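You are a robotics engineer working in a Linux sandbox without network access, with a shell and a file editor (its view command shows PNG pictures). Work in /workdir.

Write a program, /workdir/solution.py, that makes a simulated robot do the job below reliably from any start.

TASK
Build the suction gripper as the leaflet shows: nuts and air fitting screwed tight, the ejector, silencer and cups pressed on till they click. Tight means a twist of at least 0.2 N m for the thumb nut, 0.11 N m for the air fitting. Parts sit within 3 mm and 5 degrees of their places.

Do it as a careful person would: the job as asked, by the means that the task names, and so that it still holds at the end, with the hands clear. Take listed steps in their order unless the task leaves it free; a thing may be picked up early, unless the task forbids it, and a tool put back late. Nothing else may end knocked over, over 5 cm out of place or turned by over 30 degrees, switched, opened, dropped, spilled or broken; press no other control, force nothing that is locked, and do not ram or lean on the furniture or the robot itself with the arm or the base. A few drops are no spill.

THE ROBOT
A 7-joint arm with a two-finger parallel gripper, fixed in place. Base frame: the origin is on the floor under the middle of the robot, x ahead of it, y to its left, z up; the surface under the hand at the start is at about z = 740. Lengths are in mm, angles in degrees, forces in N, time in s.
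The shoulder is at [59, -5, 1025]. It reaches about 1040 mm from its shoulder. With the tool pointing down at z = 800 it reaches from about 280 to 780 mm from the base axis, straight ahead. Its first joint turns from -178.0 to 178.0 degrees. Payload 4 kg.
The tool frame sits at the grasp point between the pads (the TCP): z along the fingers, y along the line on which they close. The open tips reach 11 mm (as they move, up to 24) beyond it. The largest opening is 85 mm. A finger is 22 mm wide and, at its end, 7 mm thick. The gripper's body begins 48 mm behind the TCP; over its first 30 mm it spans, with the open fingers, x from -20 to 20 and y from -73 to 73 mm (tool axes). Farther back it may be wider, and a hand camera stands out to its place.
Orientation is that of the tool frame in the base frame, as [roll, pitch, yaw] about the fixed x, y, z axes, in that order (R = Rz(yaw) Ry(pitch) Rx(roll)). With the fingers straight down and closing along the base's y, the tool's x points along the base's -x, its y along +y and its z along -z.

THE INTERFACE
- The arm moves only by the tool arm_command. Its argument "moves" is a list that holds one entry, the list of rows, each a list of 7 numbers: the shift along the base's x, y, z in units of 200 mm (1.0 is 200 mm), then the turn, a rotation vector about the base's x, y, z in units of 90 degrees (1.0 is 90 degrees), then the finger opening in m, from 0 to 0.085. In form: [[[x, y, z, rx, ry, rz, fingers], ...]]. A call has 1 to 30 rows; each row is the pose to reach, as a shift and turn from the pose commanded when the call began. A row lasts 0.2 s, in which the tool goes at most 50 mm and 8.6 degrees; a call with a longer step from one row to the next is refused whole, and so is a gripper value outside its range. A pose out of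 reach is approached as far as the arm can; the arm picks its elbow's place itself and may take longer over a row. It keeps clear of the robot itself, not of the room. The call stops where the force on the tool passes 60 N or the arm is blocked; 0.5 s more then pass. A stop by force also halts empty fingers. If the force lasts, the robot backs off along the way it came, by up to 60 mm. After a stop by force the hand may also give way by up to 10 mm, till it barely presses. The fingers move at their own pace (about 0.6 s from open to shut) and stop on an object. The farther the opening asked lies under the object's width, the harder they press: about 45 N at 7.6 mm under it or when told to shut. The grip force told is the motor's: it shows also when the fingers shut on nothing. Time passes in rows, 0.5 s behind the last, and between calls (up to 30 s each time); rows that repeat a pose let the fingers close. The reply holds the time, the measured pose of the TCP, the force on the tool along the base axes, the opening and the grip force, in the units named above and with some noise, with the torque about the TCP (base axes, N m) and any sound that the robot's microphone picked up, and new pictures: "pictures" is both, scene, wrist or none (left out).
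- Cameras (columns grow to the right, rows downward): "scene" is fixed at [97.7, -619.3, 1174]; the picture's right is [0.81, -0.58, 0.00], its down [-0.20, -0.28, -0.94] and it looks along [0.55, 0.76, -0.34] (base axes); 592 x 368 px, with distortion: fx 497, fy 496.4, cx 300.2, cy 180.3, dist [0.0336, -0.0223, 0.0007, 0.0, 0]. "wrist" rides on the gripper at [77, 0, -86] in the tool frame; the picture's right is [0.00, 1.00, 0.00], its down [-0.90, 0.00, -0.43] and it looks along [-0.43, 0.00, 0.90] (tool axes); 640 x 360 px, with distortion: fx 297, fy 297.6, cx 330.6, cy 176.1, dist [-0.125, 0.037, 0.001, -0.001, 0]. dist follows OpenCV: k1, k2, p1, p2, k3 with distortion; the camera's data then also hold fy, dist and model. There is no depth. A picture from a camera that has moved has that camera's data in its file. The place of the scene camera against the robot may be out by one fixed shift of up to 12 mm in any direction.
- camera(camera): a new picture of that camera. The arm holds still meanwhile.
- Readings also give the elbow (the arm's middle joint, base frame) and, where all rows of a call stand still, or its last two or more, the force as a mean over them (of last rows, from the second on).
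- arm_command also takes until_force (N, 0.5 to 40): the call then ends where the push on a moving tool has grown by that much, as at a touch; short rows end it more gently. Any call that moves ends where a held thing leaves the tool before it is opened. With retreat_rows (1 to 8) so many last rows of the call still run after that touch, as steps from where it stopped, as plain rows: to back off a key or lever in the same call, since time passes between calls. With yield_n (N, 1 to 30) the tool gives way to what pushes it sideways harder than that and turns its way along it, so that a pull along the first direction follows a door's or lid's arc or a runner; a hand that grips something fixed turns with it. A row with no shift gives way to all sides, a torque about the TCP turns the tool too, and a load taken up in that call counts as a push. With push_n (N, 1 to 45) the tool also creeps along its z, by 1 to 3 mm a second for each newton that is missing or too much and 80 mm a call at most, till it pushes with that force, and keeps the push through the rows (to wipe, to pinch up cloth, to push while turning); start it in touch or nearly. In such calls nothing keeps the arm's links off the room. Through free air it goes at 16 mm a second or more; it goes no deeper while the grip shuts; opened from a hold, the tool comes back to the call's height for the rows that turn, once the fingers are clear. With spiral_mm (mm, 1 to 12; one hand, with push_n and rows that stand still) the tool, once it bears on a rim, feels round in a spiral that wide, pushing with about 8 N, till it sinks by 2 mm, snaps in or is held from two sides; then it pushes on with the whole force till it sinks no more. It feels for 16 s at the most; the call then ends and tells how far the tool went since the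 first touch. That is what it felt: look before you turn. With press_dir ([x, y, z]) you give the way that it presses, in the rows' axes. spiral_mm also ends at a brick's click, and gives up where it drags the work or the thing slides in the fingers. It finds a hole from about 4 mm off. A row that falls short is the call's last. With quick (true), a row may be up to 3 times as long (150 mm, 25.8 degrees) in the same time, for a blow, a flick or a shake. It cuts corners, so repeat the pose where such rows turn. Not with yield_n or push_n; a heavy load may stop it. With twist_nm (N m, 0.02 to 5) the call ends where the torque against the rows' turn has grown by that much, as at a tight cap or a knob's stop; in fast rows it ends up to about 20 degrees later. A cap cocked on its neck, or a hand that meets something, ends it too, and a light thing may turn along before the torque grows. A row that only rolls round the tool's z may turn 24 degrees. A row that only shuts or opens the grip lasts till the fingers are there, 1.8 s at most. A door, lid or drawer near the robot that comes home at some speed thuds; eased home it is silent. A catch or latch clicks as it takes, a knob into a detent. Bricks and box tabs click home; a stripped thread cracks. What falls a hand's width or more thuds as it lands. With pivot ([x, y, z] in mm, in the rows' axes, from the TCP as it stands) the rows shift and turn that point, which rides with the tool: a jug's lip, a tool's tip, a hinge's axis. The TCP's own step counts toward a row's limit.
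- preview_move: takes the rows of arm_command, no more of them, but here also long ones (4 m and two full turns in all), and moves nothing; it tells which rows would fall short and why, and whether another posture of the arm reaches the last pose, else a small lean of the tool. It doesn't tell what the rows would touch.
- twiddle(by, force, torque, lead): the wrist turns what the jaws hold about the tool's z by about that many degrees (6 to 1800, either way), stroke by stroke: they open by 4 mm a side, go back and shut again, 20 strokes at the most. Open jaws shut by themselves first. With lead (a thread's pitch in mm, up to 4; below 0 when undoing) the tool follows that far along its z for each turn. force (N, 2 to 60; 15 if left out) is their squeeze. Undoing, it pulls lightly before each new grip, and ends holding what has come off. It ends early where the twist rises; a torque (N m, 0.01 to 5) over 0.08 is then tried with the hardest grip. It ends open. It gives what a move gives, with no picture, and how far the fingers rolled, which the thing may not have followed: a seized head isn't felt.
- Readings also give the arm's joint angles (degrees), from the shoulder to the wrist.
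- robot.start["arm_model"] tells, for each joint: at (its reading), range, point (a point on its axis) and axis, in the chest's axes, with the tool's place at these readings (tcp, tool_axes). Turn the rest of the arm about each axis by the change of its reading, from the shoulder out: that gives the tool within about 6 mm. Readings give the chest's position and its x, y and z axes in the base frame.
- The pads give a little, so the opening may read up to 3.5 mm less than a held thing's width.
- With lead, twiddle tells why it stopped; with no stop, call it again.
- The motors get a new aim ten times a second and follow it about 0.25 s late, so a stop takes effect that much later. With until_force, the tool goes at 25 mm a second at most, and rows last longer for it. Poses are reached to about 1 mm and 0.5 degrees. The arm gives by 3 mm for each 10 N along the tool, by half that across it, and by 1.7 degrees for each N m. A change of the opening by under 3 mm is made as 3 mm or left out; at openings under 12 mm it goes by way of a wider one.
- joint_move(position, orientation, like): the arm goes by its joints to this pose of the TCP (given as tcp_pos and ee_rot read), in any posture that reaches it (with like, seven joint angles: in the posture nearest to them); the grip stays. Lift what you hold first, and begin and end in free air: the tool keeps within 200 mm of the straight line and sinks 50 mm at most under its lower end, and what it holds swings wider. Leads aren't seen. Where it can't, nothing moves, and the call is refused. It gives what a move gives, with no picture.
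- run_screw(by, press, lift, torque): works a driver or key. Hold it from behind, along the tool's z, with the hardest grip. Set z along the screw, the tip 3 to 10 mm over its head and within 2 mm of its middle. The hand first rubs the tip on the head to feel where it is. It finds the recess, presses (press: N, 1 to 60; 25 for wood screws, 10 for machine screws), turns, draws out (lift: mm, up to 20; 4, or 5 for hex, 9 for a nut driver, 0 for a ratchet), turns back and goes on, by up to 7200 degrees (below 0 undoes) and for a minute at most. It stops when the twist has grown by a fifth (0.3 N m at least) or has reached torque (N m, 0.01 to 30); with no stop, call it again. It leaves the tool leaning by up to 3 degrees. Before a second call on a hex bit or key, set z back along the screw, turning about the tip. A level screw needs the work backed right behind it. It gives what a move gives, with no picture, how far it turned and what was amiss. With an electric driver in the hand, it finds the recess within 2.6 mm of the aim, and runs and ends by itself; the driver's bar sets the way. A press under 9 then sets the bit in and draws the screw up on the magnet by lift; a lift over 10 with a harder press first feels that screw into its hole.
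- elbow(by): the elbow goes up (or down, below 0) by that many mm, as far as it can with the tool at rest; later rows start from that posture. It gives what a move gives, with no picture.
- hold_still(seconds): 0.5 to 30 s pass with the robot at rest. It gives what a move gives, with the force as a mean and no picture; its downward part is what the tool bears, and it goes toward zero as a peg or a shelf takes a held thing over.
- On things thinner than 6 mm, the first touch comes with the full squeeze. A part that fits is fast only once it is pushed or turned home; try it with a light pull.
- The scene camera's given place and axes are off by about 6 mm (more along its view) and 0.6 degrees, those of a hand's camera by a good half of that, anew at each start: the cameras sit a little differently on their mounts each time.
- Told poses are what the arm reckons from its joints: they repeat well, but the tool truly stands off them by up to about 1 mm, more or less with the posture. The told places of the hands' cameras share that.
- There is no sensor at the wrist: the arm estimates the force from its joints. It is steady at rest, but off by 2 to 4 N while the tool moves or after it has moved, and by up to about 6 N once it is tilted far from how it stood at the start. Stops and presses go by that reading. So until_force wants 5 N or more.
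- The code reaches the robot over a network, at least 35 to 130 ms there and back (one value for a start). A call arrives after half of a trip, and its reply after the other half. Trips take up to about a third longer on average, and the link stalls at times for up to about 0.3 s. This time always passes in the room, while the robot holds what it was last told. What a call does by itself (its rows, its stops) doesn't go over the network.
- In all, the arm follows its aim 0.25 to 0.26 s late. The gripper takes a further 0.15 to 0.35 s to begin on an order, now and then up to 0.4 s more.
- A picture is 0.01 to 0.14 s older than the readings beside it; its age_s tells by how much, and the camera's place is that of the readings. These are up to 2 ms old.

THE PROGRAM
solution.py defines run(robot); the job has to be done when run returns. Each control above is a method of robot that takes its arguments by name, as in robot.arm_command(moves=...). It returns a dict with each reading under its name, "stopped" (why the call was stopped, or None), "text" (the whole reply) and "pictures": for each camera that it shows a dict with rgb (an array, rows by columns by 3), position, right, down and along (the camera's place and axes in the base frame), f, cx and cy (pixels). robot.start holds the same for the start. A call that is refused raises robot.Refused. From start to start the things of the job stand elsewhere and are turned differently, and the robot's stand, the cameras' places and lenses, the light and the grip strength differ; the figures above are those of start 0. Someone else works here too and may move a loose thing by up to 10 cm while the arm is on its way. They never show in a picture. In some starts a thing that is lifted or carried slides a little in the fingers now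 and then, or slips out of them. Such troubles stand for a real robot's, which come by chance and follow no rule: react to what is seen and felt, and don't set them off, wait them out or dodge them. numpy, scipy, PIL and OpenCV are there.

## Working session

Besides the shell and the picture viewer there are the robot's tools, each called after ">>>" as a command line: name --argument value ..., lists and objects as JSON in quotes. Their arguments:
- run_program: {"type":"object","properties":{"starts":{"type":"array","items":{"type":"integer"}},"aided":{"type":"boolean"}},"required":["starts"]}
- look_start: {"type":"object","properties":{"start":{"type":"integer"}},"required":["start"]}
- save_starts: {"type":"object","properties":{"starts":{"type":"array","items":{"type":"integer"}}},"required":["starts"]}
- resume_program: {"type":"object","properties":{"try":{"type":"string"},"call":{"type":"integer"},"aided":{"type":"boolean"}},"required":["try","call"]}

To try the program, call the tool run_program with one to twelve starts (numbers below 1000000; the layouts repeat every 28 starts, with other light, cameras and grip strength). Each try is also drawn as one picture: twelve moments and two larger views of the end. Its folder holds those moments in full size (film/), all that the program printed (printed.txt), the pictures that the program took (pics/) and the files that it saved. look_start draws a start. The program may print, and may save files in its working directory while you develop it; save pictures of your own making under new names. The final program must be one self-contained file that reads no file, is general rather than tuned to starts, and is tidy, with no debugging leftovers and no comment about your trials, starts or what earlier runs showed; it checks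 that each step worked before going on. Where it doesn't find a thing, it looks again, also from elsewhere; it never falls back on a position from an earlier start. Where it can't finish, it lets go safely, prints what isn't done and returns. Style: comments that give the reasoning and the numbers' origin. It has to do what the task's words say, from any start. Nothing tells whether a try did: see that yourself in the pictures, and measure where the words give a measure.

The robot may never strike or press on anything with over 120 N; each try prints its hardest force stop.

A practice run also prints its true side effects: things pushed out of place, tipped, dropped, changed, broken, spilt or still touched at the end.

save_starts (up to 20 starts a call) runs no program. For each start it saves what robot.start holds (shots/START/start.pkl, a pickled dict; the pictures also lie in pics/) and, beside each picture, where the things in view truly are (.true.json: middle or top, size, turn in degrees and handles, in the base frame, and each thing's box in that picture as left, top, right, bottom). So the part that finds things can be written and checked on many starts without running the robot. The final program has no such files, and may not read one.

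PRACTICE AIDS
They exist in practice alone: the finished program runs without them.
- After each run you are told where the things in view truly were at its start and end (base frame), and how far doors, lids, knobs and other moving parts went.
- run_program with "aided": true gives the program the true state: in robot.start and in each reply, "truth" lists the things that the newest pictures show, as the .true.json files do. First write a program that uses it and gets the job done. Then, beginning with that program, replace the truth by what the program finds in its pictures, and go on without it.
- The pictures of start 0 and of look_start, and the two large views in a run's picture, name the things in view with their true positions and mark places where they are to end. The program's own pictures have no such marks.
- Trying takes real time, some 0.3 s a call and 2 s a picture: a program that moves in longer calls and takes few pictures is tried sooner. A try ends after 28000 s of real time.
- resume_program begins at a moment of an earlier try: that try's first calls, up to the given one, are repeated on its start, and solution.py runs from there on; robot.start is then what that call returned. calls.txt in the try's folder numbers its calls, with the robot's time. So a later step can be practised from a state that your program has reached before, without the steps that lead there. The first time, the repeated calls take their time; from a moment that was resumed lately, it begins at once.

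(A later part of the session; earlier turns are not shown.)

```bash
cd /workdir && cat src/60_bench.py src/65_plan.py src/70_eyes.py
```

```text
# ---------------------------------------------------------------- what is on the bench

class Bench:
    """All that the pictures have told about the things on the bench."""

    def __init__(self):
        self.board, self.manifold, self.plate = new_board(), new_manifold(), new_plate()
        self.loose, self.fitted = [], []
        self.mounted, self.clamped = [], False      # the fitted parts in the manifold's axes; the plate is on
        self.clutter = None

    @property
    def level(self):
        return self.board.frame.origin[2] - 10

    def mount(self, part):
        self.mounted.append(part)
        self.follow_manifold()

    def follow_manifold(self):
        """The manifold is loose, and what is fitted to it goes along."""
        self.fitted = [part.to_base(self.manifold.frame) for part in self.mounted]
        if self.clamped:
            self.plate.frame = Frame(self.manifold.at(PLATE_PLACE, 10), self.manifold.frame.axes)

    def map_clutter(self, views):
        """Whatever is neither board nor bare bench in every view is some larger thing: the bin,
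        the cloth, the leaflet. Its height is a guess that rises inwards like the leaflet's slope."""
        grid = level_grid((0, 0), (420, 540), 3, -10)
        places = self.board.frame.to_base(grid)
        bare = np.any([view.at(cv2.blur(view.colour("bench"), (3, 3)), places) > 0.55 for view in views], 0)
        _, patches, sizes, _ = cv2.connectedComponentsWithStats(cv2.morphologyEx(bare.astype(np.uint8), cv2.MORPH_OPEN, disc(1)))
        bare = (patches > 0) & (sizes[patches, cv2.CC_STAT_AREA] > 300)  # not the green in drawings
        front = grid[:, 0, 0][np.argmax(bare.sum(1) > 100)]              # the bench ends here
        taken = ~bare & (grid[..., 0] > front + 6) & (np.abs(grid[..., :2]) > self.board.half + 6).any(-1)
        taken = cv2.morphologyEx(taken.astype(np.uint8), cv2.MORPH_OPEN, disc(6))   # drops the small parts
        inside = 3 * cv2.distanceTransform(taken, cv2.DIST_L2, 3)
        self.clutter = np.where(taken, np.minimum(70 + 1.2 * inside, 190), 0).astype(np.float32)

    def clutter_at(self, points):
        """How high the larger things may stand over the bench at these places."""
        cells = self.board.frame.to_local(points)[..., 1::-1] / 3 + np.array(self.clutter.shape[::-1]) // 2
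        return sample(self.clutter, cells, cv2.INTER_NEAREST)

    def find_parts(self, views, centre, radius):
        """Replaces what is known about the loose parts within a circle by what the views show."""
        def within(point, extra=0):
            return norm((point - centre)[:2]) < radius + extra

        found = []
        for kind in KINDS:
            tried, fits = [], []
            for spot in colour_spots(kind, views, self.level + 2, self.level + 100):
                if (not within(spot, 30) or any(norm(spot - other) < kind.spot + 4 for other in tried)
                        or self.clutter_at(spot) > 95 or any(part.distance(spot) < 3 for part in self.fitted + found)):
                    continue
                tried.append(spot)
                near = sorted((view for view in views if view.sees(spot)), key=lambda view: norm(view.eye.origin - spot))
                fits.append(Fitter(kind, near[:4], self.ground(spot)).from_spot(spot))
            for part in sorted(fits, key=lambda part: -part.score):
                if part.score > 0.2 and self.clutter_at(part.centre) < 85 and not any(
                        other.distance(part.centre) < 3 or part.distance(other.centre) < 3 for other in self.fitted + found):
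                    found.append(part)
        found = [part for part in found if within(part.centre)]
        self.loose = found + [part for part in self.loose if not within(part.centre)
                              and all(norm(part.centre - other.centre) > 12 for other in found)]

    def ground(self, place):
        """What a loose part may rest on near a place."""
        return Relief(self, place, (80, 80), 1, parts=[])


class Relief:
    """A height map of a piece of the bench."""

    def __init__(self, bench, centre, half, cell, parts, slabs=None, clutter=False):
        grid = level_grid(centre[:2], half, cell, bench.level)
        self.corner, self.cell, self.grid = grid[0, 0, :2], cell, grid
        self.heights = (bench.level + (bench.clutter_at(grid) if clutter else 0 * grid[..., 2])).astype(np.float32)
        for slab in (bench.board, bench.manifold, bench.plate) if slabs is None else slabs:
            up = slab.frame.axes[:, 2]
            for box in slab.boxes:
                top = grid + UP * ((box[5] - (grid - slab.frame.origin) @ up) / up[2])[..., None]
                local = slab.frame.to_local(top)[..., :2]
                covered = ((local > box[[0, 2]]) & (local < box[[1, 3]])).all(-1)
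                self.heights[covered] = np.maximum(self.heights, top[..., 2])[covered]
        for part in parts:
            points = part.surface(1.0)
            points = points[(np.abs(points[:, :2] - centre[:2]) < half).all(1)]
            layer = np.zeros_like(self.heights)
            np.maximum.at(layer, self.cells(points), points[:, 2])
            if len(points):
                self.heights = np.maximum(self.heights, cv2.morphologyEx(layer, cv2.MORPH_CLOSE, disc(part.kind.radius // cell + 1)))
        self.widened = {}

    def cells(self, points):
        return tuple(np.clip(((points[..., k] - self.corner[k]) / self.cell + 0.5).astype(np.int32), 0, size - 1)
                     for k, size in enumerate(self.heights.shape))

    def with_margin(self, margin):
        """The map with everything widened by a margin, or narrowed by one below 0."""
        if margin not in self.widened:
            self.widened[margin] = (cv2.dilate if margin > 0 else cv2.erode)(self.heights, disc(abs(margin) / self.cell))
        return self.widened[margin]

    def rise(self, points, margin):
        """How far each set of points has to go up to be above the map."""
        return np.max(self.with_margin(margin)[self.cells(points)] - points[..., 2], -1)


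# ---------------------------------------------------------------- choosing grasps

# What a grasp is for: to fit the part, to stand it up on the board, or to lay it there so that
# the next grasp can stand it up.
FIT, STAND, LAY = 0, 1, 2


class Grasp:
    """A pose of the hand, with the width of what it takes and the opening it comes with."""

    def __init__(self, pos, rot, width, opening, cost, purpose=FIT, drop=0.0):
        self.pos, self.rot, self.width, self.opening = pos, rot, width, opening
        self.cost, self.purpose, self.drop = cost, purpose, drop


def ways_in(rot):
    """The steepest direction along which open fingers slide past what is between them."""
    return unit(UP - rot[..., 2:, 1] * rot[..., 1])


def doubt_of(points):
    """The clearance that points of the hand keep from the ground: the hand's shape is known
    best at the tips."""
    return np.interp(points[:, 2], [-50, 5], [5, 1.2])


class Room:
    """Rates poses of the hand near a place by the room round it and by the arm's reach."""

    # Cost by the margin (mm) that is kept from the sides of known things, and from the larger
    # things' guessed shape, which the hand may feel its way into if there is no other way.
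    KNOWN = {0: 7, 1.5: 4, 3: 2, 6: 0.7, 12: 0}
    GUESSED = {-30: 16, -16: 11, -6: 6, 3: 2, 12: 0}

    def __init__(self, arm, bench, centre, half=(260, 260), cell=1.0, leave_out=None):
        self.arm = arm
        parts = [part for part in bench.loose + bench.fitted if part is not leave_out]
        slabs = [slab for slab in (bench.board, bench.manifold, bench.plate) if slab is not leave_out]
        self.known = Relief(bench, centre, half, cell, parts, slabs)
        self.guessed = Relief(bench, centre, np.add(half, 100), 3, [], [], clutter=True)

    def reach_cost(self, pos, rot):
        stretch, bend, roll = self.arm.posture(pos, rot)
        cost = 3 * ramp(stretch, 0.92, 0.98) + 3 * ramp(stretch, 0.42, 0.345) + 2 * ramp(np.abs(roll), 110, 158)
        return np.where(self.arm.reaches(pos, rot) & self.arm.reaches(pos + 30 * ways_in(rot), rot), cost, np.inf)

    def room_cost(self, pos, rot, points):
        """For poses of a hand that has these points, on the last 20 mm of its way in."""
        cost = np.zeros(len(pos))
        tips = np.flatnonzero(points[:, 2] > points[:, 2].max() - 5)
        for first in range(0, len(pos), 200000 // len(points)):
            batch = slice(first, first + 200000 // len(points))
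            placed = pos[batch, None] + points @ rot[batch].transpose(0, 2, 1) - doubt_of(points)[:, None] * UP
            placed = np.hstack([placed] + [placed[:, tips] + back * ways_in(rot[batch])[:, None] for back in (8, 20)])
            for relief, prices, worst in ((self.known, self.KNOWN, np.inf), (self.guessed, self.GUESSED, 25)):
                cells, price = relief.cells(placed), np.full(len(placed), worst, float)
                for margin in prices:
                    price[(relief.with_margin(margin)[cells] < placed[..., 2]).all(1)] = prices[margin]
                cost[batch] += price
        return cost

    def cost(self, pos, rot, width, opening):
        """The whole cost of poses at which the fingers move between two openings."""
        cost = self.reach_cost(pos, rot)
        fine = np.isfinite(cost)
        shut = hand_points(width)
        cost[fine] += self.room_cost(pos[fine], rot[fine], np.vstack([hand_points(opening), shut[shut[:, 2] > 10]]))
        return cost


@cache
def holds_for(kind):
    """Ways in which a part can sit between the pads, its axis slanting in their plane: the axis
    and the middle in tool axes, the width, the cost, the purpose and the drop at letting go."""
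    slant, x, z = (grid.ravel() for grid in np.meshgrid(
        np.arange(-140, 141, 10), np.arange(-30, 31, 2), np.arange(-30, 31, 2)))
    axes = np.column_stack([np.sin(np.radians(slant)), 0 * x, -np.cos(np.radians(slant))])
    heights = np.arange(0.25, kind.length, 0.5)
    radii = kind.radius_at(heights)
    line = np.column_stack([x, z])[:, None] + (heights - kind.length / 2)[:, None] * axes[:, None, ::2]
    outside = np.maximum(np.abs(line[..., 0]) - 11, line[..., 1])     # of the pad; z counts from its tip
    radius = np.max(radii * (outside < 1.5), 1)
    touching = (outside < -1) & (radii > radius[:, None] - kind.give)
    contact = 0.5 * touching.sum(1)
    good = contact >= 4
    axes, radius, contact, touching = axes[good], radius[good], contact[good], touching[good]
    widths = 2 * np.round(radius * 2) / 2
    centres = np.column_stack([x[good], 0 * radius, z[good] + tip_reach(widths)])
    off_middle = np.abs(np.sum(touching * (heights - kind.length / 2), 1) / touching.sum(1))
    cost = 5 * ramp(contact, 13, 4) + 0.06 * off_middle + 2 * ramp(np.min(np.where(touching, outside[good], 0), 1), -6, -1)
    # How far the hand would reach below the part when that stands on the board, or lies on it.
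    sides = np.cross(axes, [0, 1, 0]) * -np.sign(axes[:, :1] + 1e-9)
    below = np.zeros((2, len(axes)))
    for width in np.unique(widths):
        corners = np.vstack([box_corners(box) for box in hand_boxes(width)])
        for row, (up, depth) in enumerate(((axes, kind.length / 2), (sides, kind.radius))):
            lowest = np.min(up @ corners.T - 1.5 * doubt_of(corners), 1) - np.sum(up * centres, 1)
            below[row, widths == width] = np.maximum(-lowest - depth, 0)[widths == width]
    stands = below[0] <= kind.may_drop
    drops = np.where(stands, below[0], below[1])
    cost += np.where(stands, 12 + 4 * ramp(axes[:, 2], -0.7, 0), 24) + 0.4 * drops
    good = stands | (below[1] <= 3)
    return [column[good] for column in (axes, centres, widths, cost, np.where(stands, STAND, LAY), drops)]


def turns_that_align(tool_axes, axis, closing):
    """Orientations of the tool that bring axes in its xz plane onto `axis`, its y onto `closing`."""
    y = np.broadcast_to([0.0, 1.0, 0.0], tool_axes.shape)
    there = np.stack(np.broadcast_arrays(axis, closing, np.cross(axis, closing)), -1)
    return there @ np.stack([tool_axes, y, np.cross(tool_axes, y)], -2)


def plan_grasp(room, part, failed):
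    """The cheapest grasp of a loose part, keeping away from those that failed."""
    kind = part.kind
    axes, centres, widths, costs, purposes, drops = holds_for(kind)
    if part.stands:
        for rank, height in enumerate(kind.grips):
            width = 2 * kind.radius_at(np.arange(height, kind.length, 0.25)).max()
            centre = [0, 0, tip_reach(width) + height - kind.length / 2]
            axes, centres = np.vstack([axes, -UP]), np.vstack([centres, centre])
            widths, costs = np.append(widths, width), np.append(costs, 0.7 * rank)
            purposes, drops = np.append(purposes, FIT), np.append(drops, 0)
    level = unit(np.cross(part.axis, UP + 1e-6))
    closings = heading(np.arange(0, 360, 15)) @ np.array([level, np.cross(part.axis, level), UP])
    closings = closings[np.abs(closings[:, 2]) < 0.72]
    slants, slant_of = np.unique(np.round(axes, 6), axis=0, return_inverse=True)
    turns = turns_that_align(slants[:, None], part.axis, closings)
    holds, ways = np.nonzero(turns[slant_of.ravel(), :, 2, 2] < -0.45)
    rot = turns[slant_of.ravel()[holds], ways]
    pos = part.centre - np.einsum("nij,nj->ni", rot, centres[holds])
    base = costs[holds] + 3 * np.abs(rot[:, 2, 1]) + 1.5 * (1 - rot[:, 2, 2] ** 2)
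    for grasp in failed:
        base += 10 * ((angle(rot[..., 2], grasp.rot[:, 2]) < 12) & (np.abs(rot[..., 1] @ grasp.rot[:, 1]) > 0.95)
                      & (norm(pos - grasp.pos) < 25))
    best, reach = None, room.reach_cost(pos, rot)
    for width in np.unique(widths):
        for gap, price in ((13, 0), (7, 2)):
            # The tips alone sort out most; of each orientation the best three are then rated in full.
            picks = np.flatnonzero((widths[holds] == width) & (base + reach + price < (best.cost if best else np.inf)))
            tips = np.vstack([box_corners(box)[1::2] for box in (*hand_boxes(width + gap)[[0, 6]], *hand_boxes(width)[[0, 6]])])
            rough = base[picks] + room.room_cost(pos[picks], rot[picks], tips)
            family = (slant_of.ravel()[holds[picks]] * 24 + ways[picks])[np.isfinite(rough)]
            picks, rough = picks[np.isfinite(rough)], rough[np.isfinite(rough)]
            order = np.lexsort((rough, family))
            picks = picks[order[np.arange(len(order)) - np.searchsorted(family[order], family[order]) < 3]]
            total = base[picks] + price + room.cost(pos[picks], rot[picks], width, width + gap)
            if len(picks) and total.min() < (best.cost if best else np.inf):
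                k = picks[total.argmin()]
                best = Grasp(pos[k], rot[k], width, width + gap, total.min(), purposes[holds[k]], drops[holds[k]])
    return best


def plan_put_down(arm, bench, held, grasp):
    """The hand's pose that stands or lays a held part on a free spot of the board."""
    board = bench.board.frame
    room = Room(arm, bench, board.origin, (380, 520), 2.0)
    flat = np.abs(room.known.heights - board.origin[2]) < 1.5
    space = 2 * cv2.distanceTransform(flat.astype(np.uint8), cv2.DIST_L2, 5)
    spots = room.known.grid[::9, ::9].reshape(-1, 3) + 10 * UP
    reach = norm((spots - arm.shoulder)[:, :2])
    price = (8 * ramp(space[::9, ::9].ravel(), 65, 15) + 0.005 * norm(spots - arm.pos)
             + 5 * ramp(reach, 620, 700) + 3 * ramp(reach, 420, 320) + 99 * (space[::9, ::9].ravel() < held.kind.radius + 5))
    best = np.argsort(price)[:60]
    closings, opening = heading(np.arange(0, 360, 15)), 2 * held.kind.radius + 12
    if grasp.purpose != LAY:
        rot, height = turns_that_align(held.axis, UP, closings), held.kind.length / 2
    else:
        rot, height = turns_that_align(held.axis, np.cross(UP, closings) * np.sign(held.axis[0]), closings), held.kind.radius
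    spot, way = np.repeat(best, len(rot)), np.tile(np.arange(len(rot)), len(best))
    pos = spots[spot] + (height + grasp.drop) * UP - rot[way] @ held.centre
    total = price[spot] + room.cost(pos, rot[way], grasp.width, opening) + 0.004 * norm(turn_vector(rot @ arm.rot.T))[way]
    k = total.argmin()
    return Grasp(pos[k], rot[way[k]], grasp.width, opening, total[k], grasp.purpose, grasp.drop)


# ---------------------------------------------------------------- moving about and looking

class Unfinished(Exception):
    """A step that could not be done."""


class Mishap(Exception):
    """Something that calls for a new look and a new try."""


class Rover:
    """The arm on the bench: it moves clear of what is known and takes the pictures that tell more."""

    def __init__(self, robot):
        self.arm, self.bench = Arm(robot), Bench()
        picture = robot.start["pictures"]["wrist"]
        self.camera = Camera(picture, self.arm.tool)
        self.load = np.zeros((0, 3))         # points of what the hand holds, in tool axes

    def surroundings(self):
        bench = self.bench
        return Relief(bench, bench.board.frame.origin, (420, 540), 3, bench.loose + bench.fitted, clutter=True)

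    def go(self, pos, rot, **options):
        """To a pose by a way that passes 15 mm over all that is known, and no higher: what slips
        out of the fingers should not fall far."""
        arm = self.arm
        places, turns = arm.route(pos, rot)
        points = np.vstack([hand_points(max(arm.width, 1), 1.5), hand_points(max(arm.opening, arm.width, 1), 1.5), self.load])
        points = places[:, None] + points @ turns.transpose(0, 2, 1)
        if self.bench.clutter is None:
            rise = np.full(len(places), 0.0)
        else:
            rise = np.maximum(self.surroundings().rise(points, 12) + 15, 0)
        lifted = places[:, 2] + rise
        lifted = np.minimum(np.maximum.accumulate(lifted), np.maximum.accumulate(lifted[::-1])[::-1])
        lifted = np.max([lifted, np.r_[lifted[1:], 0], np.r_[0, lifted[:-1]]], 0) if rise.any() else lifted
        places = arm.within_reach(np.column_stack([places[:, :2], lifted]), turns)
        return arm.along([*places, pos], [*turns, rot], **options)

    def view(self):
        """The picture that came with the last move."""
        arm = self.arm
        return View(self.camera, arm.reply["pictures"]["wrist"]["rgb"], arm.tool, max(arm.width, 1))

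    def look(self, target, offset, lean=12, yaw=None):
        """Takes a picture that has the target at `offset` in the camera's axes, or farther off
        where things are in the hand's way. The hand leans as the arm's reach needs it."""
        arm, mount = self.arm, self.camera.mount
        yaw = bearing(target - arm.shoulder) if yaw is None else yaw
        relief = self.surroundings() if self.bench.clutter is not None else None
        for change in sorted(range(-30, 50, 4), key=abs):
            rot = hand_down(yaw, lean + change)
            for farther in np.arange(1, 2.5, 0.1):
                pos = target - rot @ mount.to_base(farther * np.array(offset))
                if relief is None or relief.rise(pos + hand_points(85, 1.5) @ rot.T, 12) < -15:
                    break
            if 0.38 < arm.posture(pos, rot)[0] < 0.96:
                break
        arm.opening = 85.0
        self.go(pos, rot, rest=2, picture=True)
        return self.view()

    def calibrate(self):
        """Finds the board and the manifold, and corrects the camera's mount from three views of
        the manifold between which the hand only turns about its own axis."""
        arm, bench, camera = self.arm, self.bench, self.camera
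        ahead = np.array([570.0, 70.0, 740.0])
        views = [self.look(ahead + [0, side, 0], (0, -90, 430), lean=12, yaw=0) for side in (-110, 110)]
        camera.neutral = np.median(np.vstack([view.rgb[view.free > 0] for view in views]), 0).astype(np.float32) + 8
        bench.manifold.search(views, ahead, (360, 460), 788)
        rough, frames, close = bench.manifold.frame.origin, [], []
        for yaw in bearing(rough - arm.shoulder) + np.array([-100, 0, 100]):
            self.go(rough + 100 * UP, hand_down(yaw), rest=3, picture=True)
            close.append(self.view())
            bench.manifold.search(close[-1:], rough, (150, 150), 788)
            bench.manifold.fit(close[-1:], (10, 10, 10, 1, 1, 5), (6, 4, 2.5, 1.2))
            frames.append(bench.manifold.frame)
        # Each view puts the manifold off its true place by the mount's error, turned with the hand.
        rows = np.vstack([np.hstack([np.eye(3), -view.tool.axes]) for view in close] + [[0, 0, 1, 0, 0, 0]])
        solution = np.linalg.lstsq(rows, np.hstack([frame.origin for frame in frames] + [788]), rcond=None)[0]
        bench.manifold.frame = Frame(solution[:3], frames[1].axes)
        camera.mount = Frame(camera.mount.origin + solution[3:], camera.mount.axes)
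        for view in views + close:
            view.refresh()
        share = bench.manifold.fit(views + close, (3, 3, 1, 1, 1, 1), (3, 2, 1.2), mount_doubt=(3, 3, 3, 0.6, 0.6, 0.6))
        self.balance(close)
        for view in views + close:
            view.refresh()
        bench.board.search(views, ahead, (480, 640), bench.manifold.frame.origin[2] - 38)
        if abs(bench.board.frame.yaw) > 90:
            bench.board.frame = Frame(bench.board.frame.origin, bench.board.frame.axes @ yawed(180))
        bench.board.fit(views, (10, 10, 0.1, 0.05, 0.05, 3), (12, 6, 3))
        self.calibration = views + close
        return share

    def balance(self, views):
        """Takes the board round the manifold, the commonest thing there, as neutral grey."""
        grid = level_grid((0, 0), (135, 80), 3, -38)
        ring = self.bench.manifold.frame.to_base(grid[(np.abs(grid[..., :2]) > (105, 72)).any(-1)])
        colours = np.vstack([sample(view.rgb, view.project(ring))[view.sees(ring)] for view in views]) + 8.0
        colours = colours[colours.mean(1) > np.percentile(colours.mean(1), 40)]
        self.camera.neutral = np.median(colours / colours.mean(1, keepdims=True), 0).astype(np.float32)

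    def survey(self):
        """Twelve overlapping views of the board and the bench round it."""
        board = self.bench.board
        return [self.look(board.at((x, y * way)), (0, -30, 270), lean=lean, yaw=board.frame.yaw)
                for x, lean, way in ((-150, 8, 1), (0, 18, -1), (160, 30, 1)) for y in (-280, -95, 95, 280)]
```

```bash
cd /workdir && cat src/80_fetch.py src/90_build.py exp/dev.py exp/x1.py exp/x2.py
```

```text
# ---------------------------------------------------------------- getting a part into the hand

class Fetcher(Rover):
    """Finds parts, stands them up where needed, and takes them upright."""

    def __init__(self, robot):
        super().__init__(robot)
        self.held = self.grasp = None        # the part in the hand, in tool axes, and its grasp
        self.held_width = 0.0

    def inspect(self, place, distance=170):
        """Three views of a place, which replace what was known of the parts round it."""
        views = [self.look(place, np.array(way) * distance) for way in ((-0.4, -0.25, 1), (0, 0.4, 1.1), (0.4, -0.25, 1))]
        self.bench.find_parts(views, place, 0.42 * distance)

    def plan(self, part, failed):
        return plan_grasp(Room(self.arm, self.bench, part.centre, leave_out=part), part, failed)

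    def choose(self, kind, failed):
        """The part of a kind that is easiest to take, as far as is known."""
        bench = self.bench
        for attempt in range(3):
            parts = [part for part in bench.loose if part.kind is kind]
            if parts:
                grasps = [self.plan(part, failed) for part in parts]
                costs = [(grasp.cost if grasp else 99) + 30 * ramp(part.score, 0.27, 0.2) for part, grasp in zip(parts, grasps)]
                return parts[int(np.argmin(costs))]
            bench.find_parts(self.survey(), bench.board.frame.origin, 600)
        raise Unfinished(f"no {kind.name} was found")

    def fetch(self, kind):
        """Ends with a part upright in the hand."""
        bench, failed = self.bench, []
        place = None
        for _ in range(14):
            if place is None:
                place = self.choose(kind, failed).centre
            self.inspect(place)
            near = [part for part in bench.loose if part.kind is kind and norm(part.centre - place) < 45]
            if not near:
                self.inspect(place, 330)
                place = None
                continue
            part = min(near, key=lambda part: norm(part.centre - place))
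            grasp = self.plan(part, failed)
            if grasp is None:
                raise Unfinished(f"no room to take the {kind.name}")
            try:
                failed.append(grasp)
                self.take(part, grasp)
                failed.pop()
                if grasp.purpose == FIT:
                    return
                place = self.put_down()
            except Mishap:
                place = self.recover()
        raise Unfinished(f"the {kind.name} could not be taken")

    def recover(self):
        """Empties the hand after a mishap, and returns the place where the part may be."""
        arm = self.arm
        place = np.array([*arm.pos[:2], self.bench.level + 20])
        if self.held is not None and self.holding():
            try:
                arm.shift(20 * UP, step=6)
                return self.put_down()
            except Mishap:
                place = np.array([*arm.pos[:2], self.bench.level + 20])
        self.release(max(self.grasp.opening, arm.width + 8) if self.grasp else arm.width)
        return place

    def release(self, opening, rise=30):
        arm = self.arm
        self.held, self.grasp, self.load = None, None, np.zeros((0, 3))
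        arm.set_fingers(opening)
        arm.shift(rise * ways_in(arm.rot), step=15)

    def take(self, part, grasp):
        arm, kind = self.arm, part.kind
        self.grasp, arm.opening = grasp, grasp.opening
        self.approach(grasp.pos, grasp.rot, ways_in(grasp.rot))
        self.bench.loose.remove(part)
        held = part.to_local(arm.tool)
        arm.set_fingers(0)
        if not -2.5 - kind.squash < arm.width - grasp.width < 2:
            raise Mishap("the fingers do not hold what they should")
        held.centre[1], held.axis = 0, unit(held.axis * [1, 0, 1])         # the pads centre it
        held.centre[2] += tip_reach(arm.width) - tip_reach(grasp.width)   # and carry it along
        self.held, self.held_width, self.load = held, arm.width, held.surface(4)
        arm.shift(12 * UP, step=6)
        self.check_grip()

    def approach(self, pos, rot, way):
        """To a pose from 20 mm off along `way`, feeling for what may be in the fingers' way."""
        arm = self.arm
        self.go(pos + 20 * way, rot)
        if arm.line(pos + 6 * way, rot, step=4, rest=1, until_force=9):
            arm.line(pos, rot, step=2, rest=2, until_force=8)
        if norm(arm.pos - pos) > 2.5:
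            raise Mishap("the hand met something")

    def holding(self):
        return abs(self.arm.width - self.held_width) < 3

    def check_grip(self):
        if not self.holding():
            raise Mishap("the part has slipped out")

    def carry(self, pos, rot, **options):
        self.go(pos, rot, **options)
        self.check_grip()

    def put_down(self):
        """Stands or lays the held part on a free spot. Returns where it is."""
        arm, held, grasp = self.arm, self.held, self.grasp
        goal = plan_put_down(arm, self.bench, held, grasp)
        self.carry(goal.pos + 8 * UP, goal.rot, rest=2)
        arm.line(goal.pos - (0 if grasp.drop else 4) * UP, goal.rot, step=1.5, rest=2, until_force=6)
        self.check_grip()
        part = held.to_base(arm.tool)
        self.release(goal.opening)
        self.bench.loose.append(part)
        return part.centre


# ---------------------------------------------------------------- building the gripper

# Where to try next when a part bears on the rim of its seat, in the tool's x and y. The pads
# centre a part along y, so most of the doubt is along x.
TAPS = [(0, 0), (0.9, 0), (-0.9, 0), (0, 0.9), (0, -0.9), (1.8, 0), (-1.8, 0), (1, 1), (-1, -1), (1, -1), (-1, 1)]


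class Builder(Fetcher):

    def take_stock(self):
        arm, bench = self.arm, self.bench
        self.calibrate()
        arm.opening = 0.0
        top = bench.manifold.at(PLATE_PLACE, tip_reach(0))
        arm.line(top + 8 * UP, rest=3)
        arm.line(top - 8 * UP, step=1.2, rest=0, until_force=6)
        bench.manifold.frame = Frame([*bench.manifold.frame.origin[:2], arm.pos[2] - tip_reach(0)], yawed(bench.manifold.frame.yaw))
        arm.shift(90 * UP)
        views = self.survey()
        bench.manifold.fit(self.calibration + views, (3, 3, 0.01, 0.05, 0.05, 1), (3, 2, 1.2), mount_doubt=(3, 3, 3, 0.6, 0.6, 0.6))
        bench.board.frame.origin[2] = bench.manifold.frame.origin[2] - 38
        bench.board.fit(views, (5, 5, 0.01, 0.01, 0.01, 2), (5, 3, 2))
        bench.plate.search(views, bench.board.frame.origin, (300, 440), bench.level + 24)
        bench.plate.fit(views, (10, 10, 10, 20, 20, 5), (14, 10, 7, 5, 3, 2, 1.2))
        bench.map_clutter(views + self.calibration[:2])
        bench.find_parts(views, bench.board.frame.origin, 600)

    def find_manifold(self, view, covers=()):
        bench = self.bench
        covers = [*covers, *(part.surface(4) for part in bench.fitted), *bench.plate.bodies()]
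        share = bench.manifold.fit([view], (3, 3, 0.01, 0.01, 0.01, 3), covers=covers)
        bench.follow_manifold()
        return share

    def see_hold(self, view):
        arm = self.arm
        held = self.held.to_base(arm.tool)
        fitter, plane = Fitter(held.kind, [view]), arm.rot.T * [[1], [0], [1]]
        level = fitter.slid(held, arm.rot.T * [[1], [0], [0]]).to_local(arm.tool)
        free = fitter.best(*fitter.climb(held.centre[None], held.axis[None], Fitter.COARSE + Fitter.FINE, plane, plane)).to_local(arm.tool)
        return self.held, level, free

    def hover(self, place, mouth, home, roll=0):
        """Carries the held part over its seat. Returns the pose at which it would touch the mouth."""
        arm, bench, foot = self.arm, self.bench, self.held.at(0)
        rot = hand_down(np.arange(0, 360, 15.0))
        pos = bench.manifold.at(place, home) - rot @ foot
        cost = Room(arm, bench, pos[0]).cost(pos, rot, arm.width, self.grasp.opening) + 0.004 * norm(turn_vector(rot @ arm.rot.T))
        cost += 50 * (arm.posture(pos, rot)[2] + roll > 150)
        rot = rot[cost.argmin()]
        self.carry(bench.manifold.at(place, mouth + 6) - rot @ foot, rot, rest=3, picture=True)
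        view = self.view()
        self.find_manifold(view, [arm.tool.to_base(self.load)])
        self.see_hold(view)
        return bench.manifold.at(place, mouth) - rot @ foot, rot

    def taps(self, pos, rot, depth):
        """Lowers what is held by up to `depth` under a pose, at one spot after another round it.
        After each touch it yields how deep it got."""
        arm = self.arm
        for tap in TAPS:
            aim = pos + rot @ [*tap, 0]
            arm.line(aim + 4 * UP, rot)
            arm.line(aim - depth * UP, rot, step=1.3, rest=2, until_force=6)
            self.check_grip()
            yield pos[2] - arm.pos[2]
            arm.line([*arm.aim.origin[:2], pos[2] + 4], step=6)
        raise Mishap("the part does not go in")

    def enter(self, pos, rot, depth, enough):
        return next(deep for deep in self.taps(pos, rot, depth) if deep > enough)

    def let_go(self, place, home):
        kind = self.held.kind
        self.release(self.grasp.opening, 0)
        self.bench.mount(Part(kind, [*place, home + kind.length / 2], UP))
        self.arm.shift(45 * UP, step=15, rest=2, picture=True)

    def fit_filter(self, place):
        self.fetch(FILTER)
        self.enter(*self.hover(place, 0, -4), 4.5, 3)
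        self.let_go(place, -24)

    def fit_stem(self, place):
        self.fetch(STEM)
        self.enter(*self.hover(place, 0, -10), 13, 7.5)
        self.let_go(place, -10)

    def fit_plate(self):
        arm, bench, plate = self.arm, self.bench, self.bench.plate
        views = [self.look(plate.frame.origin, np.array(way) * 200) for way in ((-0.38, -0.24, 1), (0.38, -0.24, 1))]
        plate.fit(views, (5, 5, 5, 10, 10, 5), (7, 5, 3, 2, 1.2))
        rot = plate.frame.axes @ hand_down(np.array([0.0, 180.0]))
        pos = plate.at((0, 0), 4 + tip_reach(12))
        rot = rot[Room(arm, bench, pos, leave_out=plate).cost(np.array([pos, pos]), rot, 12, 26).argmin()]
        arm.opening = 26.0
        self.approach(pos, rot, -rot[:, 2])
        arm.set_fingers(0)
        self.held_width = arm.width
        held = Frame(arm.tool.to_local(plate.frame.origin), arm.rot.T @ plate.frame.axes)
        self.load = arm.tool.to_local(plate.frame.to_base(np.vstack([level_grid((0, 0), plate.half, 4, z).reshape(-1, 3) for z in (0, -6)])))
        plate.frame = Frame([0, 0, 0], np.eye(3))
        arm.shift(15 * UP, step=6)
        rot = bench.manifold.frame.axes @ hand_down(np.array([0.0, 180.0]))
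        pos = bench.manifold.at(PLATE_PLACE, 49 + 6 + 6) - rot @ held.origin
        k = Room(arm, bench, pos[0]).reach_cost(pos, rot).argmin()
        self.carry(pos[k], rot[k], rest=3, picture=True)
        view = self.view()
        plate.frame = Frame(arm.tool.to_base(held.origin), arm.rot @ held.axes)
        plate.fit([view], (3, 3, 0.3, 1, 1, 2))
        self.find_manifold(view)
        held = Frame(arm.tool.to_local(plate.frame.origin), arm.rot.T @ plate.frame.axes)
        rot = yawed(wrap(2 * (bench.manifold.frame.yaw - plate.frame.yaw)) / 2) @ rot[k]
        pos = bench.manifold.at(PLATE_PLACE, 10) - rot @ held.origin
        arm.line(pos + 49 * UP, rot)
        arm.line(pos - 3 * UP, rot, step=2.5, rest=2, until_force=7)
        self.release(24, 0)
        bench.clamped = True
        bench.follow_manifold()
        arm.shift(60 * UP, step=15, rest=2, picture=True)

    def screw(self, kind, place, mouth, home, lead, torque):
        arm = self.arm
        self.fetch(kind)
        pos, rot = self.hover(place, mouth, home, 200)
        self.enter(pos, rot, 6, -5)
        arm.follow([(arm.aim.origin, arm.aim.axes @ yawed(k)) for k in range(20, 201, 20)], push_n=5)
        low = arm.aim.origin
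        arm.shift(2.5 * UP, step=1.3, rest=3)
        arm.line(low)
        for _ in range(4):
            arm.call("twiddle", by=1800, torque=torque, lead=lead)
            if arm.stopped:
                break
        self.measure()
        self.let_go(place, home)

    def measure(self):
        pass

    def press(self, kind, place, mouth, home):
        arm = self.arm
        self.fetch(kind)
        pos, rot = self.hover(place, mouth, home)
        self.enter(pos, rot, mouth - home, 3)
        for force in (10, 15, 20, 25, 30, 34):
            arm.shift(0, rest=12, push_n=force)
            if "heard" in arm.reply:
                break
        arm.shift(0, rest=6, push_n=2)
        self.let_go(place, home)

    def do(self, step, *details):
        for _ in range(4):
            try:
                return step(*details)
            except Mishap:
                self.inspect(self.recover(), 330)
        raise Unfinished("too many mishaps")

    def steps(self):
        return [(self.take_stock,),
                *((self.fit_filter, place) for place in BORES),
                *((self.fit_stem, place) for place in BORES),
                (self.fit_plate,),
                *((self.screw, NUT, place, 19, 10, 1.25, 0.3) for place in STUDS),
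                (self.screw, FITTING, AIR_PORT, 0, -8, 1.0, 0.17),
                (self.press, EJECTOR, VAC_PORT, 0, -22),
                (self.press, SILENCER, VAC_PORT, 33, 25),
                *((self.press, CUP, place, 48, 40) for place in BORES)]


# ================================================================ development wrapper
import pickle, time, os, traceback, functools
np.set_printoptions(suppress=True, precision=1, linewidth=200, legacy='1.25')
DEV = dict(resume=None, first=0, last=99, skip=())
#CONFIG


def dump_state(b):
    be = b.bench
    P = lambda p: (p.kind.name, p.centre, p.axis, p.score)
    F = lambda f: None if f is None else (f.origin, f.axes)
    return dict(mount=F(b.camera.mount), neutral=b.camera.neutral, board=F(be.board.frame), manifold=F(be.manifold.frame), plate=F(be.plate.frame),
                loose=[P(p) for p in be.loose], mounted=[P(p) for p in be.mounted], clamped=be.clamped, clutter=be.clutter,
                lens=(b.camera.focal, b.camera.middle, b.camera.dist), geo=(b.arm.shoulder, b.arm.upper_arm, b.arm.forearm, b.arm.hand),
                extra={k: getattr(b, k) for k in getattr(b, 'KEEP', ()) if hasattr(b, k)})


def load_state(b, s):
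    be = b.bench
    P = lambda t: Part([k for k in KINDS if k.name == t[0]][0], *t[1:])
    b.camera.mount, b.camera.neutral = Frame(*s['mount']), s['neutral']
    be.board.frame, be.manifold.frame, be.plate.frame = Frame(*s['board']), Frame(*s['manifold']), Frame(*s['plate'])
    be.loose, be.mounted, be.clamped, be.clutter = [P(t) for t in s['loose']], [P(t) for t in s['mounted']], s['clamped'], s['clutter']
    be.follow_manifold()
    for k, v in s['extra'].items():
        setattr(b, k, v)


def brief(x):
    if isinstance(x, Part): return f"<{x.kind.name} {x.centre} ax{np.round(x.axis*100).astype(int)} s{x.score:.2f}>"
    if isinstance(x, Grasp): return f"<G{x.purpose} {x.pos} lean{angle(x.rot[:,2],-UP):.0f} yaw{lean_and_yaw(x.rot)[1]:.0f} w{x.width:.0f}/{x.opening:.0f} c{x.cost:.1f} d{x.drop:.1f}>"
    if isinstance(x, Kind): return x.name
    if isinstance(x, np.ndarray): return str(x) if x.ndim == 1 and x.size < 8 else '.'
    if isinstance(x, (float, np.floating)): return f"{x:.2f}"
    if isinstance(x, (tuple, list)) and len(x) < 5: return '(' + ','.join(brief(y) for y in x) + ')'
    if isinstance(x, (int, str, bool, np.bool_)) or x is None: return str(x)
    return '.'


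def run(robot):
    out = open('log.txt', 'w', buffering=1); log = []; t0 = time.time(); n = [0]; depth = [0]; events = []
    def say(*a): print(' ' * depth[0] + ' '.join(map(str, a)), file=out)
    state = None
    if DEV['resume']:
        n[0], state = pickle.loads(DEV['resume'])
        if 'wrist' not in robot.start.get('pictures', {}) or 'arm_model' not in robot.start:
            say('start keys', list(robot.start))
    plain = Arm.call
    def call(self, control, **a):
        n[0] += 1
        plain(self, control, **a); r = self.reply
        log.append((n[0], control, a, {k: v for k, v in r.items() if k != 'pictures'}, bool(r.get('pictures'))))
        known = ('time_s', 'tcp_pos', 'ee_rot', 'wrist_force', 'mean force', 'torque', 'grip_width', 'grasp_force', 'joint angles', 'elbow', 'chest', 'joints allow', 'truth', 'pictures', 'text', 'stopped')
        more = {k: v for k, v in r.items() if not k.startswith(known)}
        say(f"#{n[0]} t{r['time_s']}", control[:5], len(a['moves'][0]) if 'moves' in a else '', {k: v for k, v in a.items() if k not in ('moves', 'pictures')} or '',
            self.pos, 'F', self.force, f"w{self.width} g{r['grasp_force']}", f"Tz{r['torque'][2]} yaw{r['ee_rot'][2]}" if control == 'twiddle' or 'twist_nm' in a else '', 'PIC' if r.get('pictures') else '', more or '', (r['stopped'] or '')[:150])
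        return r
    Arm.call = call
    def trace(owner, name, args=True):
        f = owner[name] if isinstance(owner, dict) else getattr(owner, name)
        @functools.wraps(f)
        def g(*a, **k):
            if args: say('>', name, *[brief(x) for x in a if brief(x) != '.'])
            depth[0] += 1
            try:
                r = f(*a, **k)
            except (Mishap, Unfinished) as e:
                if not getattr(e, 'told', 0): say('!!', name, repr(e)); events.append(f"#{n[0]} {e}"); e.told = 1
                raise
            finally:
                depth[0] -= 1
            if brief(r) not in ('None', '.'): say('<', name, brief(r))
            return r
        owner.__setitem__(name, g) if isinstance(owner, dict) else setattr(owner, name, g)
    for name in TRACED: 
        if hasattr(Builder, name): trace(Builder, name)
    for name in ('plan_grasp', 'plan_put_down'): trace(globals(), name, False)
    fit = Slab.fit
    def slab_fit(self, views, *a, **k):
        r = fit(self, views, *a, **k); say('slab', self.half, len(views), self.frame.origin, f"yaw{self.frame.yaw:.2f} tilt{angle(self.frame.axes[:,2],UP):.1f} share{r:.2f}"); return r
    Slab.fit = slab_fit
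    find = Bench.find_parts
    def find_parts(self, views, centre, radius, *a, **k):
        t = time.time(); old = list(self.loose); find(self, views, centre, radius, *a, **k)
        say(f"found {time.time()-t:.0f}s", *[brief(p) for p in self.loose if p not in old], '| gone', *[p.kind.name for p in old if p not in self.loose])
    Bench.find_parts = find_parts
    b = Builder(robot); done = -1
    if state: load_state(b, state)
    try:
        for k, (step, *a) in enumerate(b.steps()):
            if k < DEV['first'] or k > DEV['last'] or k in DEV['skip']: continue
            say('=== STEP', k, step.__name__, *map(brief, a))
            b.do(step, *a) if hasattr(b, 'do') else step(*a)
            done = k
            pickle.dump((n[0], dump_state(b)), open(f'state_{k + 1}.pkl', 'wb'))
        if hasattr(b, 'finish'): b.finish()
    except Exception as e:
        say(traceback.format_exc()); print('FAILED', repr(e)[:200])
    finally:
        pickle.dump(log, open('log.pkl', 'wb'))
        print(f"step {done} calls {n[0]} sim {b.arm.reply['time_s']} real {time.time()-t0:.0f}", '; '.join(events)[:500])


TRACED = ['inspect', 'choose', 'fetch', 'take', 'put_down', 'hover', 'enter', 'let_go', 'recover', 'survey', 'see_hold']

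def press(self, kind, place, mouth, home):
    arm = self.arm
    held = self.fetch(kind)
    pos, rot = self.hover(held, place, mouth, home)
    for tap in TAPS[:5]:
        arm.line(pos + rot @ [*tap, 0] + 4 * UP, rot)
        arm.line(pos + rot @ [*tap, 0] - (mouth - home) * UP, rot, step=1.2, rest=2, until_force=6)
        if arm.pos[2] < pos[2] - 3: break
    for f in (8, 14, 20, 26, 32, 38, 44):
        arm.shift(0, rest=12, push_n=f, picture=True)
        arm.aim = arm.tool
        if 'click' in arm.reply['text']: break
    arm.shift(0, rest=12, push_n=2, picture=True)
    self.let_go(kind, place, home)
    self.inspect(self.bench.manifold.at(place, 20))
Builder.press = press
Builder.steps = lambda self: [(self.take_stock,), (self.press, EJECTOR, VAC_PORT, 0, -22), (self.fit_stem, BORES[3]), (self.press, CUP, BORES[3], 48, 40), (self.press, SILENCER, VAC_PORT, 33, 25)]

def measure(self):
    """How much twist the part bears without turning."""
    arm = self.arm
    arm.opening = arm.width
    arm.line(arm.aim.origin, hand_down(bearing(arm.pos - arm.shoulder)), rest=2)
    arm.set_fingers(0)
    arm.shift(0, rest=3, twist_nm=4, picture=True)
    for k in range(6):
        arm.line(arm.aim.origin, arm.aim.axes @ yawed(1.0), rest=3, twist_nm=4, picture=(k == 5))
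Builder.measure = measure
```

```bash
cd /workdir && ls runs/ && ls runs/010* runs/012* | head -60 && cat tmp/lg.sh tmp/ev.sh tmp/pv.py tmp/rl.py && head -60 tmp/lib.py
```

```text
002_start1
003_start0
005_start14
006_start14
007_start11
008_start12
008_start15
008_start6
008_start9
009_start12
009_start15
009_start16
009_start17
009_start2
009_start4
010_start0
010_start14
011_start0
012_start11
012_start15
012_start17
012_start2
012_start9
runs/010_start0:
calls.txt
film
film.png
log.pkl
log.txt
pics
printed.txt
solution.py
state_1.pkl
state_10.pkl
state_11.pkl
state_12.pkl
state_13.pkl
state_14.pkl
state_2.pkl
state_3.pkl
state_4.pkl
state_5.pkl
state_6.pkl
state_7.pkl
state_8.pkl
state_9.pkl

runs/010_start14:
calls.txt
film
film.png
log.pkl
log.txt
pics
printed.txt
solution.py
state_1.pkl
state_10.pkl
state_11.pkl
state_12.pkl
state_13.pkl
state_14.pkl
state_2.pkl
state_3.pkl
state_4.pkl
state_5.pkl
state_6.pkl
state_7.pkl
state_8.pkl
state_9.pkl

runs/012_start11:
calls.txt
film
film.png
log.pkl
log.txt
pics
printed.txt
solution.py
state_1.pkl
state_10.pkl
state_2.pkl
#!/bin/sh
# lg.sh run from to [width]: compact log between calls
awk -v a="#$2" -v b="#$3" '$1==a{p=1} p{print} $1==b{exit}' /workdir/runs/$1/log.txt | sed "s/stopped in row \([0-9]*\): the force on the tool changed.*/STOP\1/; s/arm_c //; s/'until_force'/uf/; s/  */ /g; s/\[ /[/g" | grep -v "^ *[<>] inspect\|< back_off\|> back_off\|< fetch\|> take" | cut -c1-${4:-170}
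#!/bin/sh
# ev.sh run [grep pattern]: story of the takes
grep -E "=== |> take|< plan_put_down|< put_down|!!|< enter|> survey" /workdir/runs/$1/log.txt | sed 's/  */ /g; s/\[ /[/g; s/> take //; s/< plan_put_down/   ->/; s/< put_down/   =/; s/ (.*)$//; s/\.[0-9]\([] ]\)/\1/g' | cut -c1-140 | awk '/===/{printf "\n%s %s:",$3,$4; next} /<G0/&&/^ *</{printf " FIT"; next} /< enter/{printf " in%s",$3; next} /^ *->/{printf " -> %s %s",$6,$9; next} /^ *=/{printf " %s",$0; next} {printf "\n   %s",$0}'; echo
import sys,glob,cv2,numpy as np,pickle
# pv.py cols scale crop(x0,y0,x1,y1|-) run:call ...
def files(run):
    d=glob.glob(f'/workdir/runs/{run}')[0]; log=pickle.load(open(d+'/log.pkl','rb')); ns=[n for n,c,a,r,p in log if p]
    fs=sorted(glob.glob(d+'/pics/*_wrist.png'),key=lambda f:int(f.split('/')[-1].split('_')[0]))
    return dict(zip(ns,fs[len(fs)-len(ns):]))
if __name__=='__main__':
    cols,sc=int(sys.argv[1]),float(sys.argv[2]); ims=[]
    for a in sys.argv[4:]:
        if ':' in a: run,a=a.split(':'); F=files(run)
        im=cv2.imread(F[int(a)])
        if sys.argv[3]!='-': x0,y0,x1,y1=map(int,sys.argv[3].split(',')); im=im[y0:y1,x0:x1]
        im=cv2.resize(im,None,fx=sc,fy=sc,interpolation=cv2.INTER_AREA if sc<1 else cv2.INTER_CUBIC); cv2.putText(im,a,(2,14),0,.5,(0,255,255)); ims.append(im)
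    while len(ims)%cols: ims.append(ims[0]*0)
    cv2.imwrite('/workdir/tmp/a.png',np.vstack([np.hstack(ims[i:i+cols]) for i in range(0,len(ims),cols)]))
from lib import *
from pv import files
import json
_d=open('/workdir/exp/dev.py').read(); exec(_d[_d.index('def dump_state'):_d.index('def run(')])
class Run:
    """A logged try: r.view(call), r.truth(call), r.state(k)."""
    def __init__(s,name,state=None):
        s.dir=glob.glob(f'/workdir/runs/{name}')[0]; s.F=files(name); s.log={l[0]:l for l in pickle.load(open(s.dir+'/log.pkl','rb'))}
        ks=sorted(int(f.split('_')[-1][:-4]) for f in glob.glob(s.dir+'/state_*.pkl')); s.ks=ks; s.state(state or ks[0])
    def state(s,k):
        st=pickle.load(open(f'{s.dir}/state_{k}.pkl','rb'))[1]
        s.camera=Camera.__new__(Camera); s.camera.focal,s.camera.middle,s.camera.dist=st['lens']; s.bench=Bench(); load_state(s,st)
        s.arm=Arm.__new__(Arm); s.arm.shoulder,s.arm.upper_arm,s.arm.forearm,s.arm.hand=st['geo']; s.arm.pos=np.array([500,0,900.]); s.arm.rot=hand_down(0.)
    def view(s,n):
        o=s.log[n][3]; return View(s.camera,cv2.imread(s.F[n])[:,:,::-1],tool_of(o),max(1,o['grip_width']))
    def truth(s,n,name=''): return [t for t in s.log[n][3].get('truth',[]) if name in t['name']]
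import sys,glob,pickle,os,time
if os.path.exists("/workdir/tmp/a.png"): os.remove("/workdir/tmp/a.png")
src=''.join(open(f).read() for f in sorted(glob.glob('/workdir/src/*.py')))
open('/workdir/tmp/sol.py','w').write(src)
from sol import *
np.set_printoptions(suppress=True,precision=2,linewidth=200,legacy='1.25')
def tool_of(o): return Frame(o['tcp_pos'],Rotation.from_euler('xyz',o['ee_rot'],degrees=True).as_matrix())
def load_log(path):
    log=pickle.load(open(glob.glob(f'/workdir/runs/{path}/log.pkl')[0],'rb'))
    st=log[0][1]; cam=Camera(st['pictures']['wrist'],tool_of(st)); V=[]; truth={}
    for tag,o in log:
        if 'wrist' in o.get('pictures',{}):
            v=View(cam,o['pictures']['wrist']['rgb'],tool_of(o),max(1,o['grip_width'])); v.tag=tag; v.truth=o.get('truth') or []; V.append(v)
            for th in v.truth:
                k=[k for k in truth if k[0]==th['name'] and norm(np.array(k[1])-th['centre'])<8]
                if k: del truth[k[0]]
                truth[(th['name'],tuple(th['centre']))]=th
    return log,V,cam,list(truth.values())
def show(ims,cols,sc=1,out='/workdir/tmp/a.png'):
    ims=[cv2.resize(np.ascontiguousarray(i),None,fx=sc,fy=sc,interpolation=cv2.INTER_AREA if sc<1 else cv2.INTER_CUBIC) for i in ims]
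    h=max(i.shape[0] for i in ims); w=max(i.shape[1] for i in ims)
    ims=[cv2.copyMakeBorder(i,0,h-i.shape[0],0,w-i.shape[1],0) for i in ims]
    while len(ims)%cols: ims.append(ims[0]*0)
    cv2.imwrite(out,np.vstack([np.hstack(ims[i:i+cols]) for i in range(0,len(ims),cols)])[:,:,::-1])
KN={'bronze filter':'FILTER','cup stem':'STEM','thumb nut':'NUT','air fitting':'FITTING','ejector cartridge':'EJECTOR','silencer':'SILENCER','suction cup':'CUP'}
def kind_of(t): return globals().get(KN.get(t['name'],''))
def crop(v,part,size=200,half=40,txt='',maps=False,dots=True):
    c=part.centre; p=v.project(c); s=size/2/(297/v.eye.to_local(c)[2]*half)
    A=np.array([[s,0,size/2-p[0]*s],[0,s,size/2-p[1]*s]])
    im=cv2.warpAffine(v.rgb if not maps else np.dstack([(v.maps(part.kind.colour)[...,0]*255).astype('u1')]*3),A,(size,size),flags=cv2.INTER_CUBIC)
    k=part.kind; k.evidence(v,c[None],part.axis[None],1)
    cam=v.eye; cl=cam.to_local(c); a=part.axis@cam.axes; ac=unit(np.cross(a,cl)); F=np.stack([ac,np.cross(a,ac),a]); i=int(round(angle(a,-cl)/10))
    for q,sh in zip(v.camera.pixels(k.contours[0][i]@F+cl),k.contours[2][i]):
        if dots: cv2.circle(im,tuple(np.round((A@[*q,1])*4).astype(int)),4,[(255,0,255),(255,0,0),(0,255,255)][int(sh)],-1,cv2.LINE_AA,2)
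    cv2.putText(im,txt,(2,12),0,0.42,(255,255,0)); return im
def ortho(V,g):
    best=np.full(g.shape[:2],-9.); im=np.zeros(g.shape[:2]+(3,),'u1')
    for v in V:
        px=v.project(g); w=np.where(v.sees(g),-norm(v.eye.origin-g)/1000,-9); m=w>best; im[m]=sample(v.rgb,px)[m]; best=np.maximum(best,w)
    return np.ascontiguousarray(im[::-1,::-1])
class FakeRobot:
    """Kinematics-free stand-in: replays pictures in order."""
    class Refused(Exception): pass
    def __init__(s,log): s.start=log[0][1]; s.pics=[o for t,o in log[1:] if o.get('pictures')]; s.last=s.start
    def arm_command(s,moves,pictures='none',**k):
        rows=np.array(moves[0]); d=np.diff(np.vstack([np.zeros(7),rows]),axis=0); R=Rotation.from_rotvec(np.vstack([np.zeros(3),rows[:,3:6]*90]),degrees=True)
        assert norm(d[:,:3]).max()*200<=50 and np.degrees((R[1:]*R[:-1].inv()).magnitude()).max()<=8.6 and len(rows)<=30
        if pictures!='none': s.last=s.pics.pop(0)
        else:
            t=tool_of(s.last); s.last=dict(s.last,tcp_pos=t.origin+rows[-1,:3]*200,ee_rot=Rotation.from_matrix(R[-1].as_matrix()@t.axes).as_euler('xyz',degrees=True))
        return s.last
```

View /workdir/start0/pics/000_scene.png

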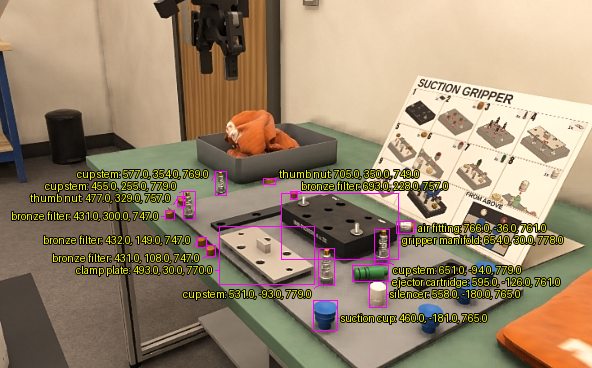

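```bash
cd /workdir && grep -n "=== STEP" runs/011_start0/log.txt; grep -E "push_n|=== |!!|hover" runs/011_start0/log.txt | sed 's/  */ /g' | cut -c1-190 | head -70
```

```text
1:=== STEP 0 take_stock
33:=== STEP 1 press ejector (-40,41.50) 0 -22
104:=== STEP 2 fit_stem (32,-47.50)
139:=== STEP 3 press cup (32,-47.50) 48 40
=== STEP 0 take_stock
=== STEP 1 press ejector (-40,41.50) 0 -22
> hover <ejector [ 0.1 0. 31. ] ax[ 0 0 -100] s0.33> (-40,41.50) 0 -22
< hover ([694.7 70.4 846.6],.)
#49 t138.8 arm_c 13 {'push_n': 8} [694.5 71.9 838.3] F [-0.4 -0.5 6.9] w21.6 g44.8 PIC 
#50 t142.0 arm_c 13 {'push_n': 14} [694.6 71.5 830.5] F [-1.7 -0.5 11.7] w21.6 g44.6 PIC 
#51 t145.2 arm_c 13 {'push_n': 20} [695.3 71.6 824.5] F [-3.7 -0.8 17.9] w21.6 g45.1 PIC {'heard': 'snap'} 
#52 t148.5 arm_c 13 {'push_n': 26} [695.6 71.7 824.3] F [-6.5 -1.4 25.1] w21.6 g45.0 PIC 
#53 t151.7 arm_c 13 {'push_n': 32} [695.8 71.7 824.3] F [-8.8 -1.9 31.4] w21.6 g44.9 PIC 
#54 t154.9 arm_c 13 {'push_n': 38} [696.2 71.9 823.8] F [-10.2 -1.5 37.1] w21.6 g45.0 PIC 
#55 t158.2 arm_c 13 {'push_n': 44} [696.9 71.7 818.6] F [-11.7 -2.2 41.8] w21.6 g44.4 PIC 
#56 t161.4 arm_c 13 {'push_n': 2} [696.4 71.4 818.7] F [ 2.9 -1. 6.7] w21.6 g44.9 PIC 
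=== STEP 2 fit_stem (32,-47.50)
> hover <stem [ 0. 0. 19.7] ax[ 0 0 -100] s0.64> (32,-47.50) 0 -10
< hover ([605.1 1.2 836.8],.)
=== STEP 3 press cup (32,-47.50) 48 40
 !! take Mishap('the fingers hold something else')
 !! take Mishap('the fingers hold something else')
 !! take Mishap('the fingers hold something else')
 !! take Mishap('the fingers hold something else')
 !! take Mishap('the fingers hold something else')
 !! take Mishap('the fingers hold something else')
 !! take Mishap('the fingers hold something else')
 !! take Mishap('the fingers hold something else')
 !! take Mishap('the fingers hold something else')
 !! take Mishap('the fingers hold something else')
 !! take Mishap('the fingers hold something else')
 !! fetch Unfinished('the cup could not be taken')
```

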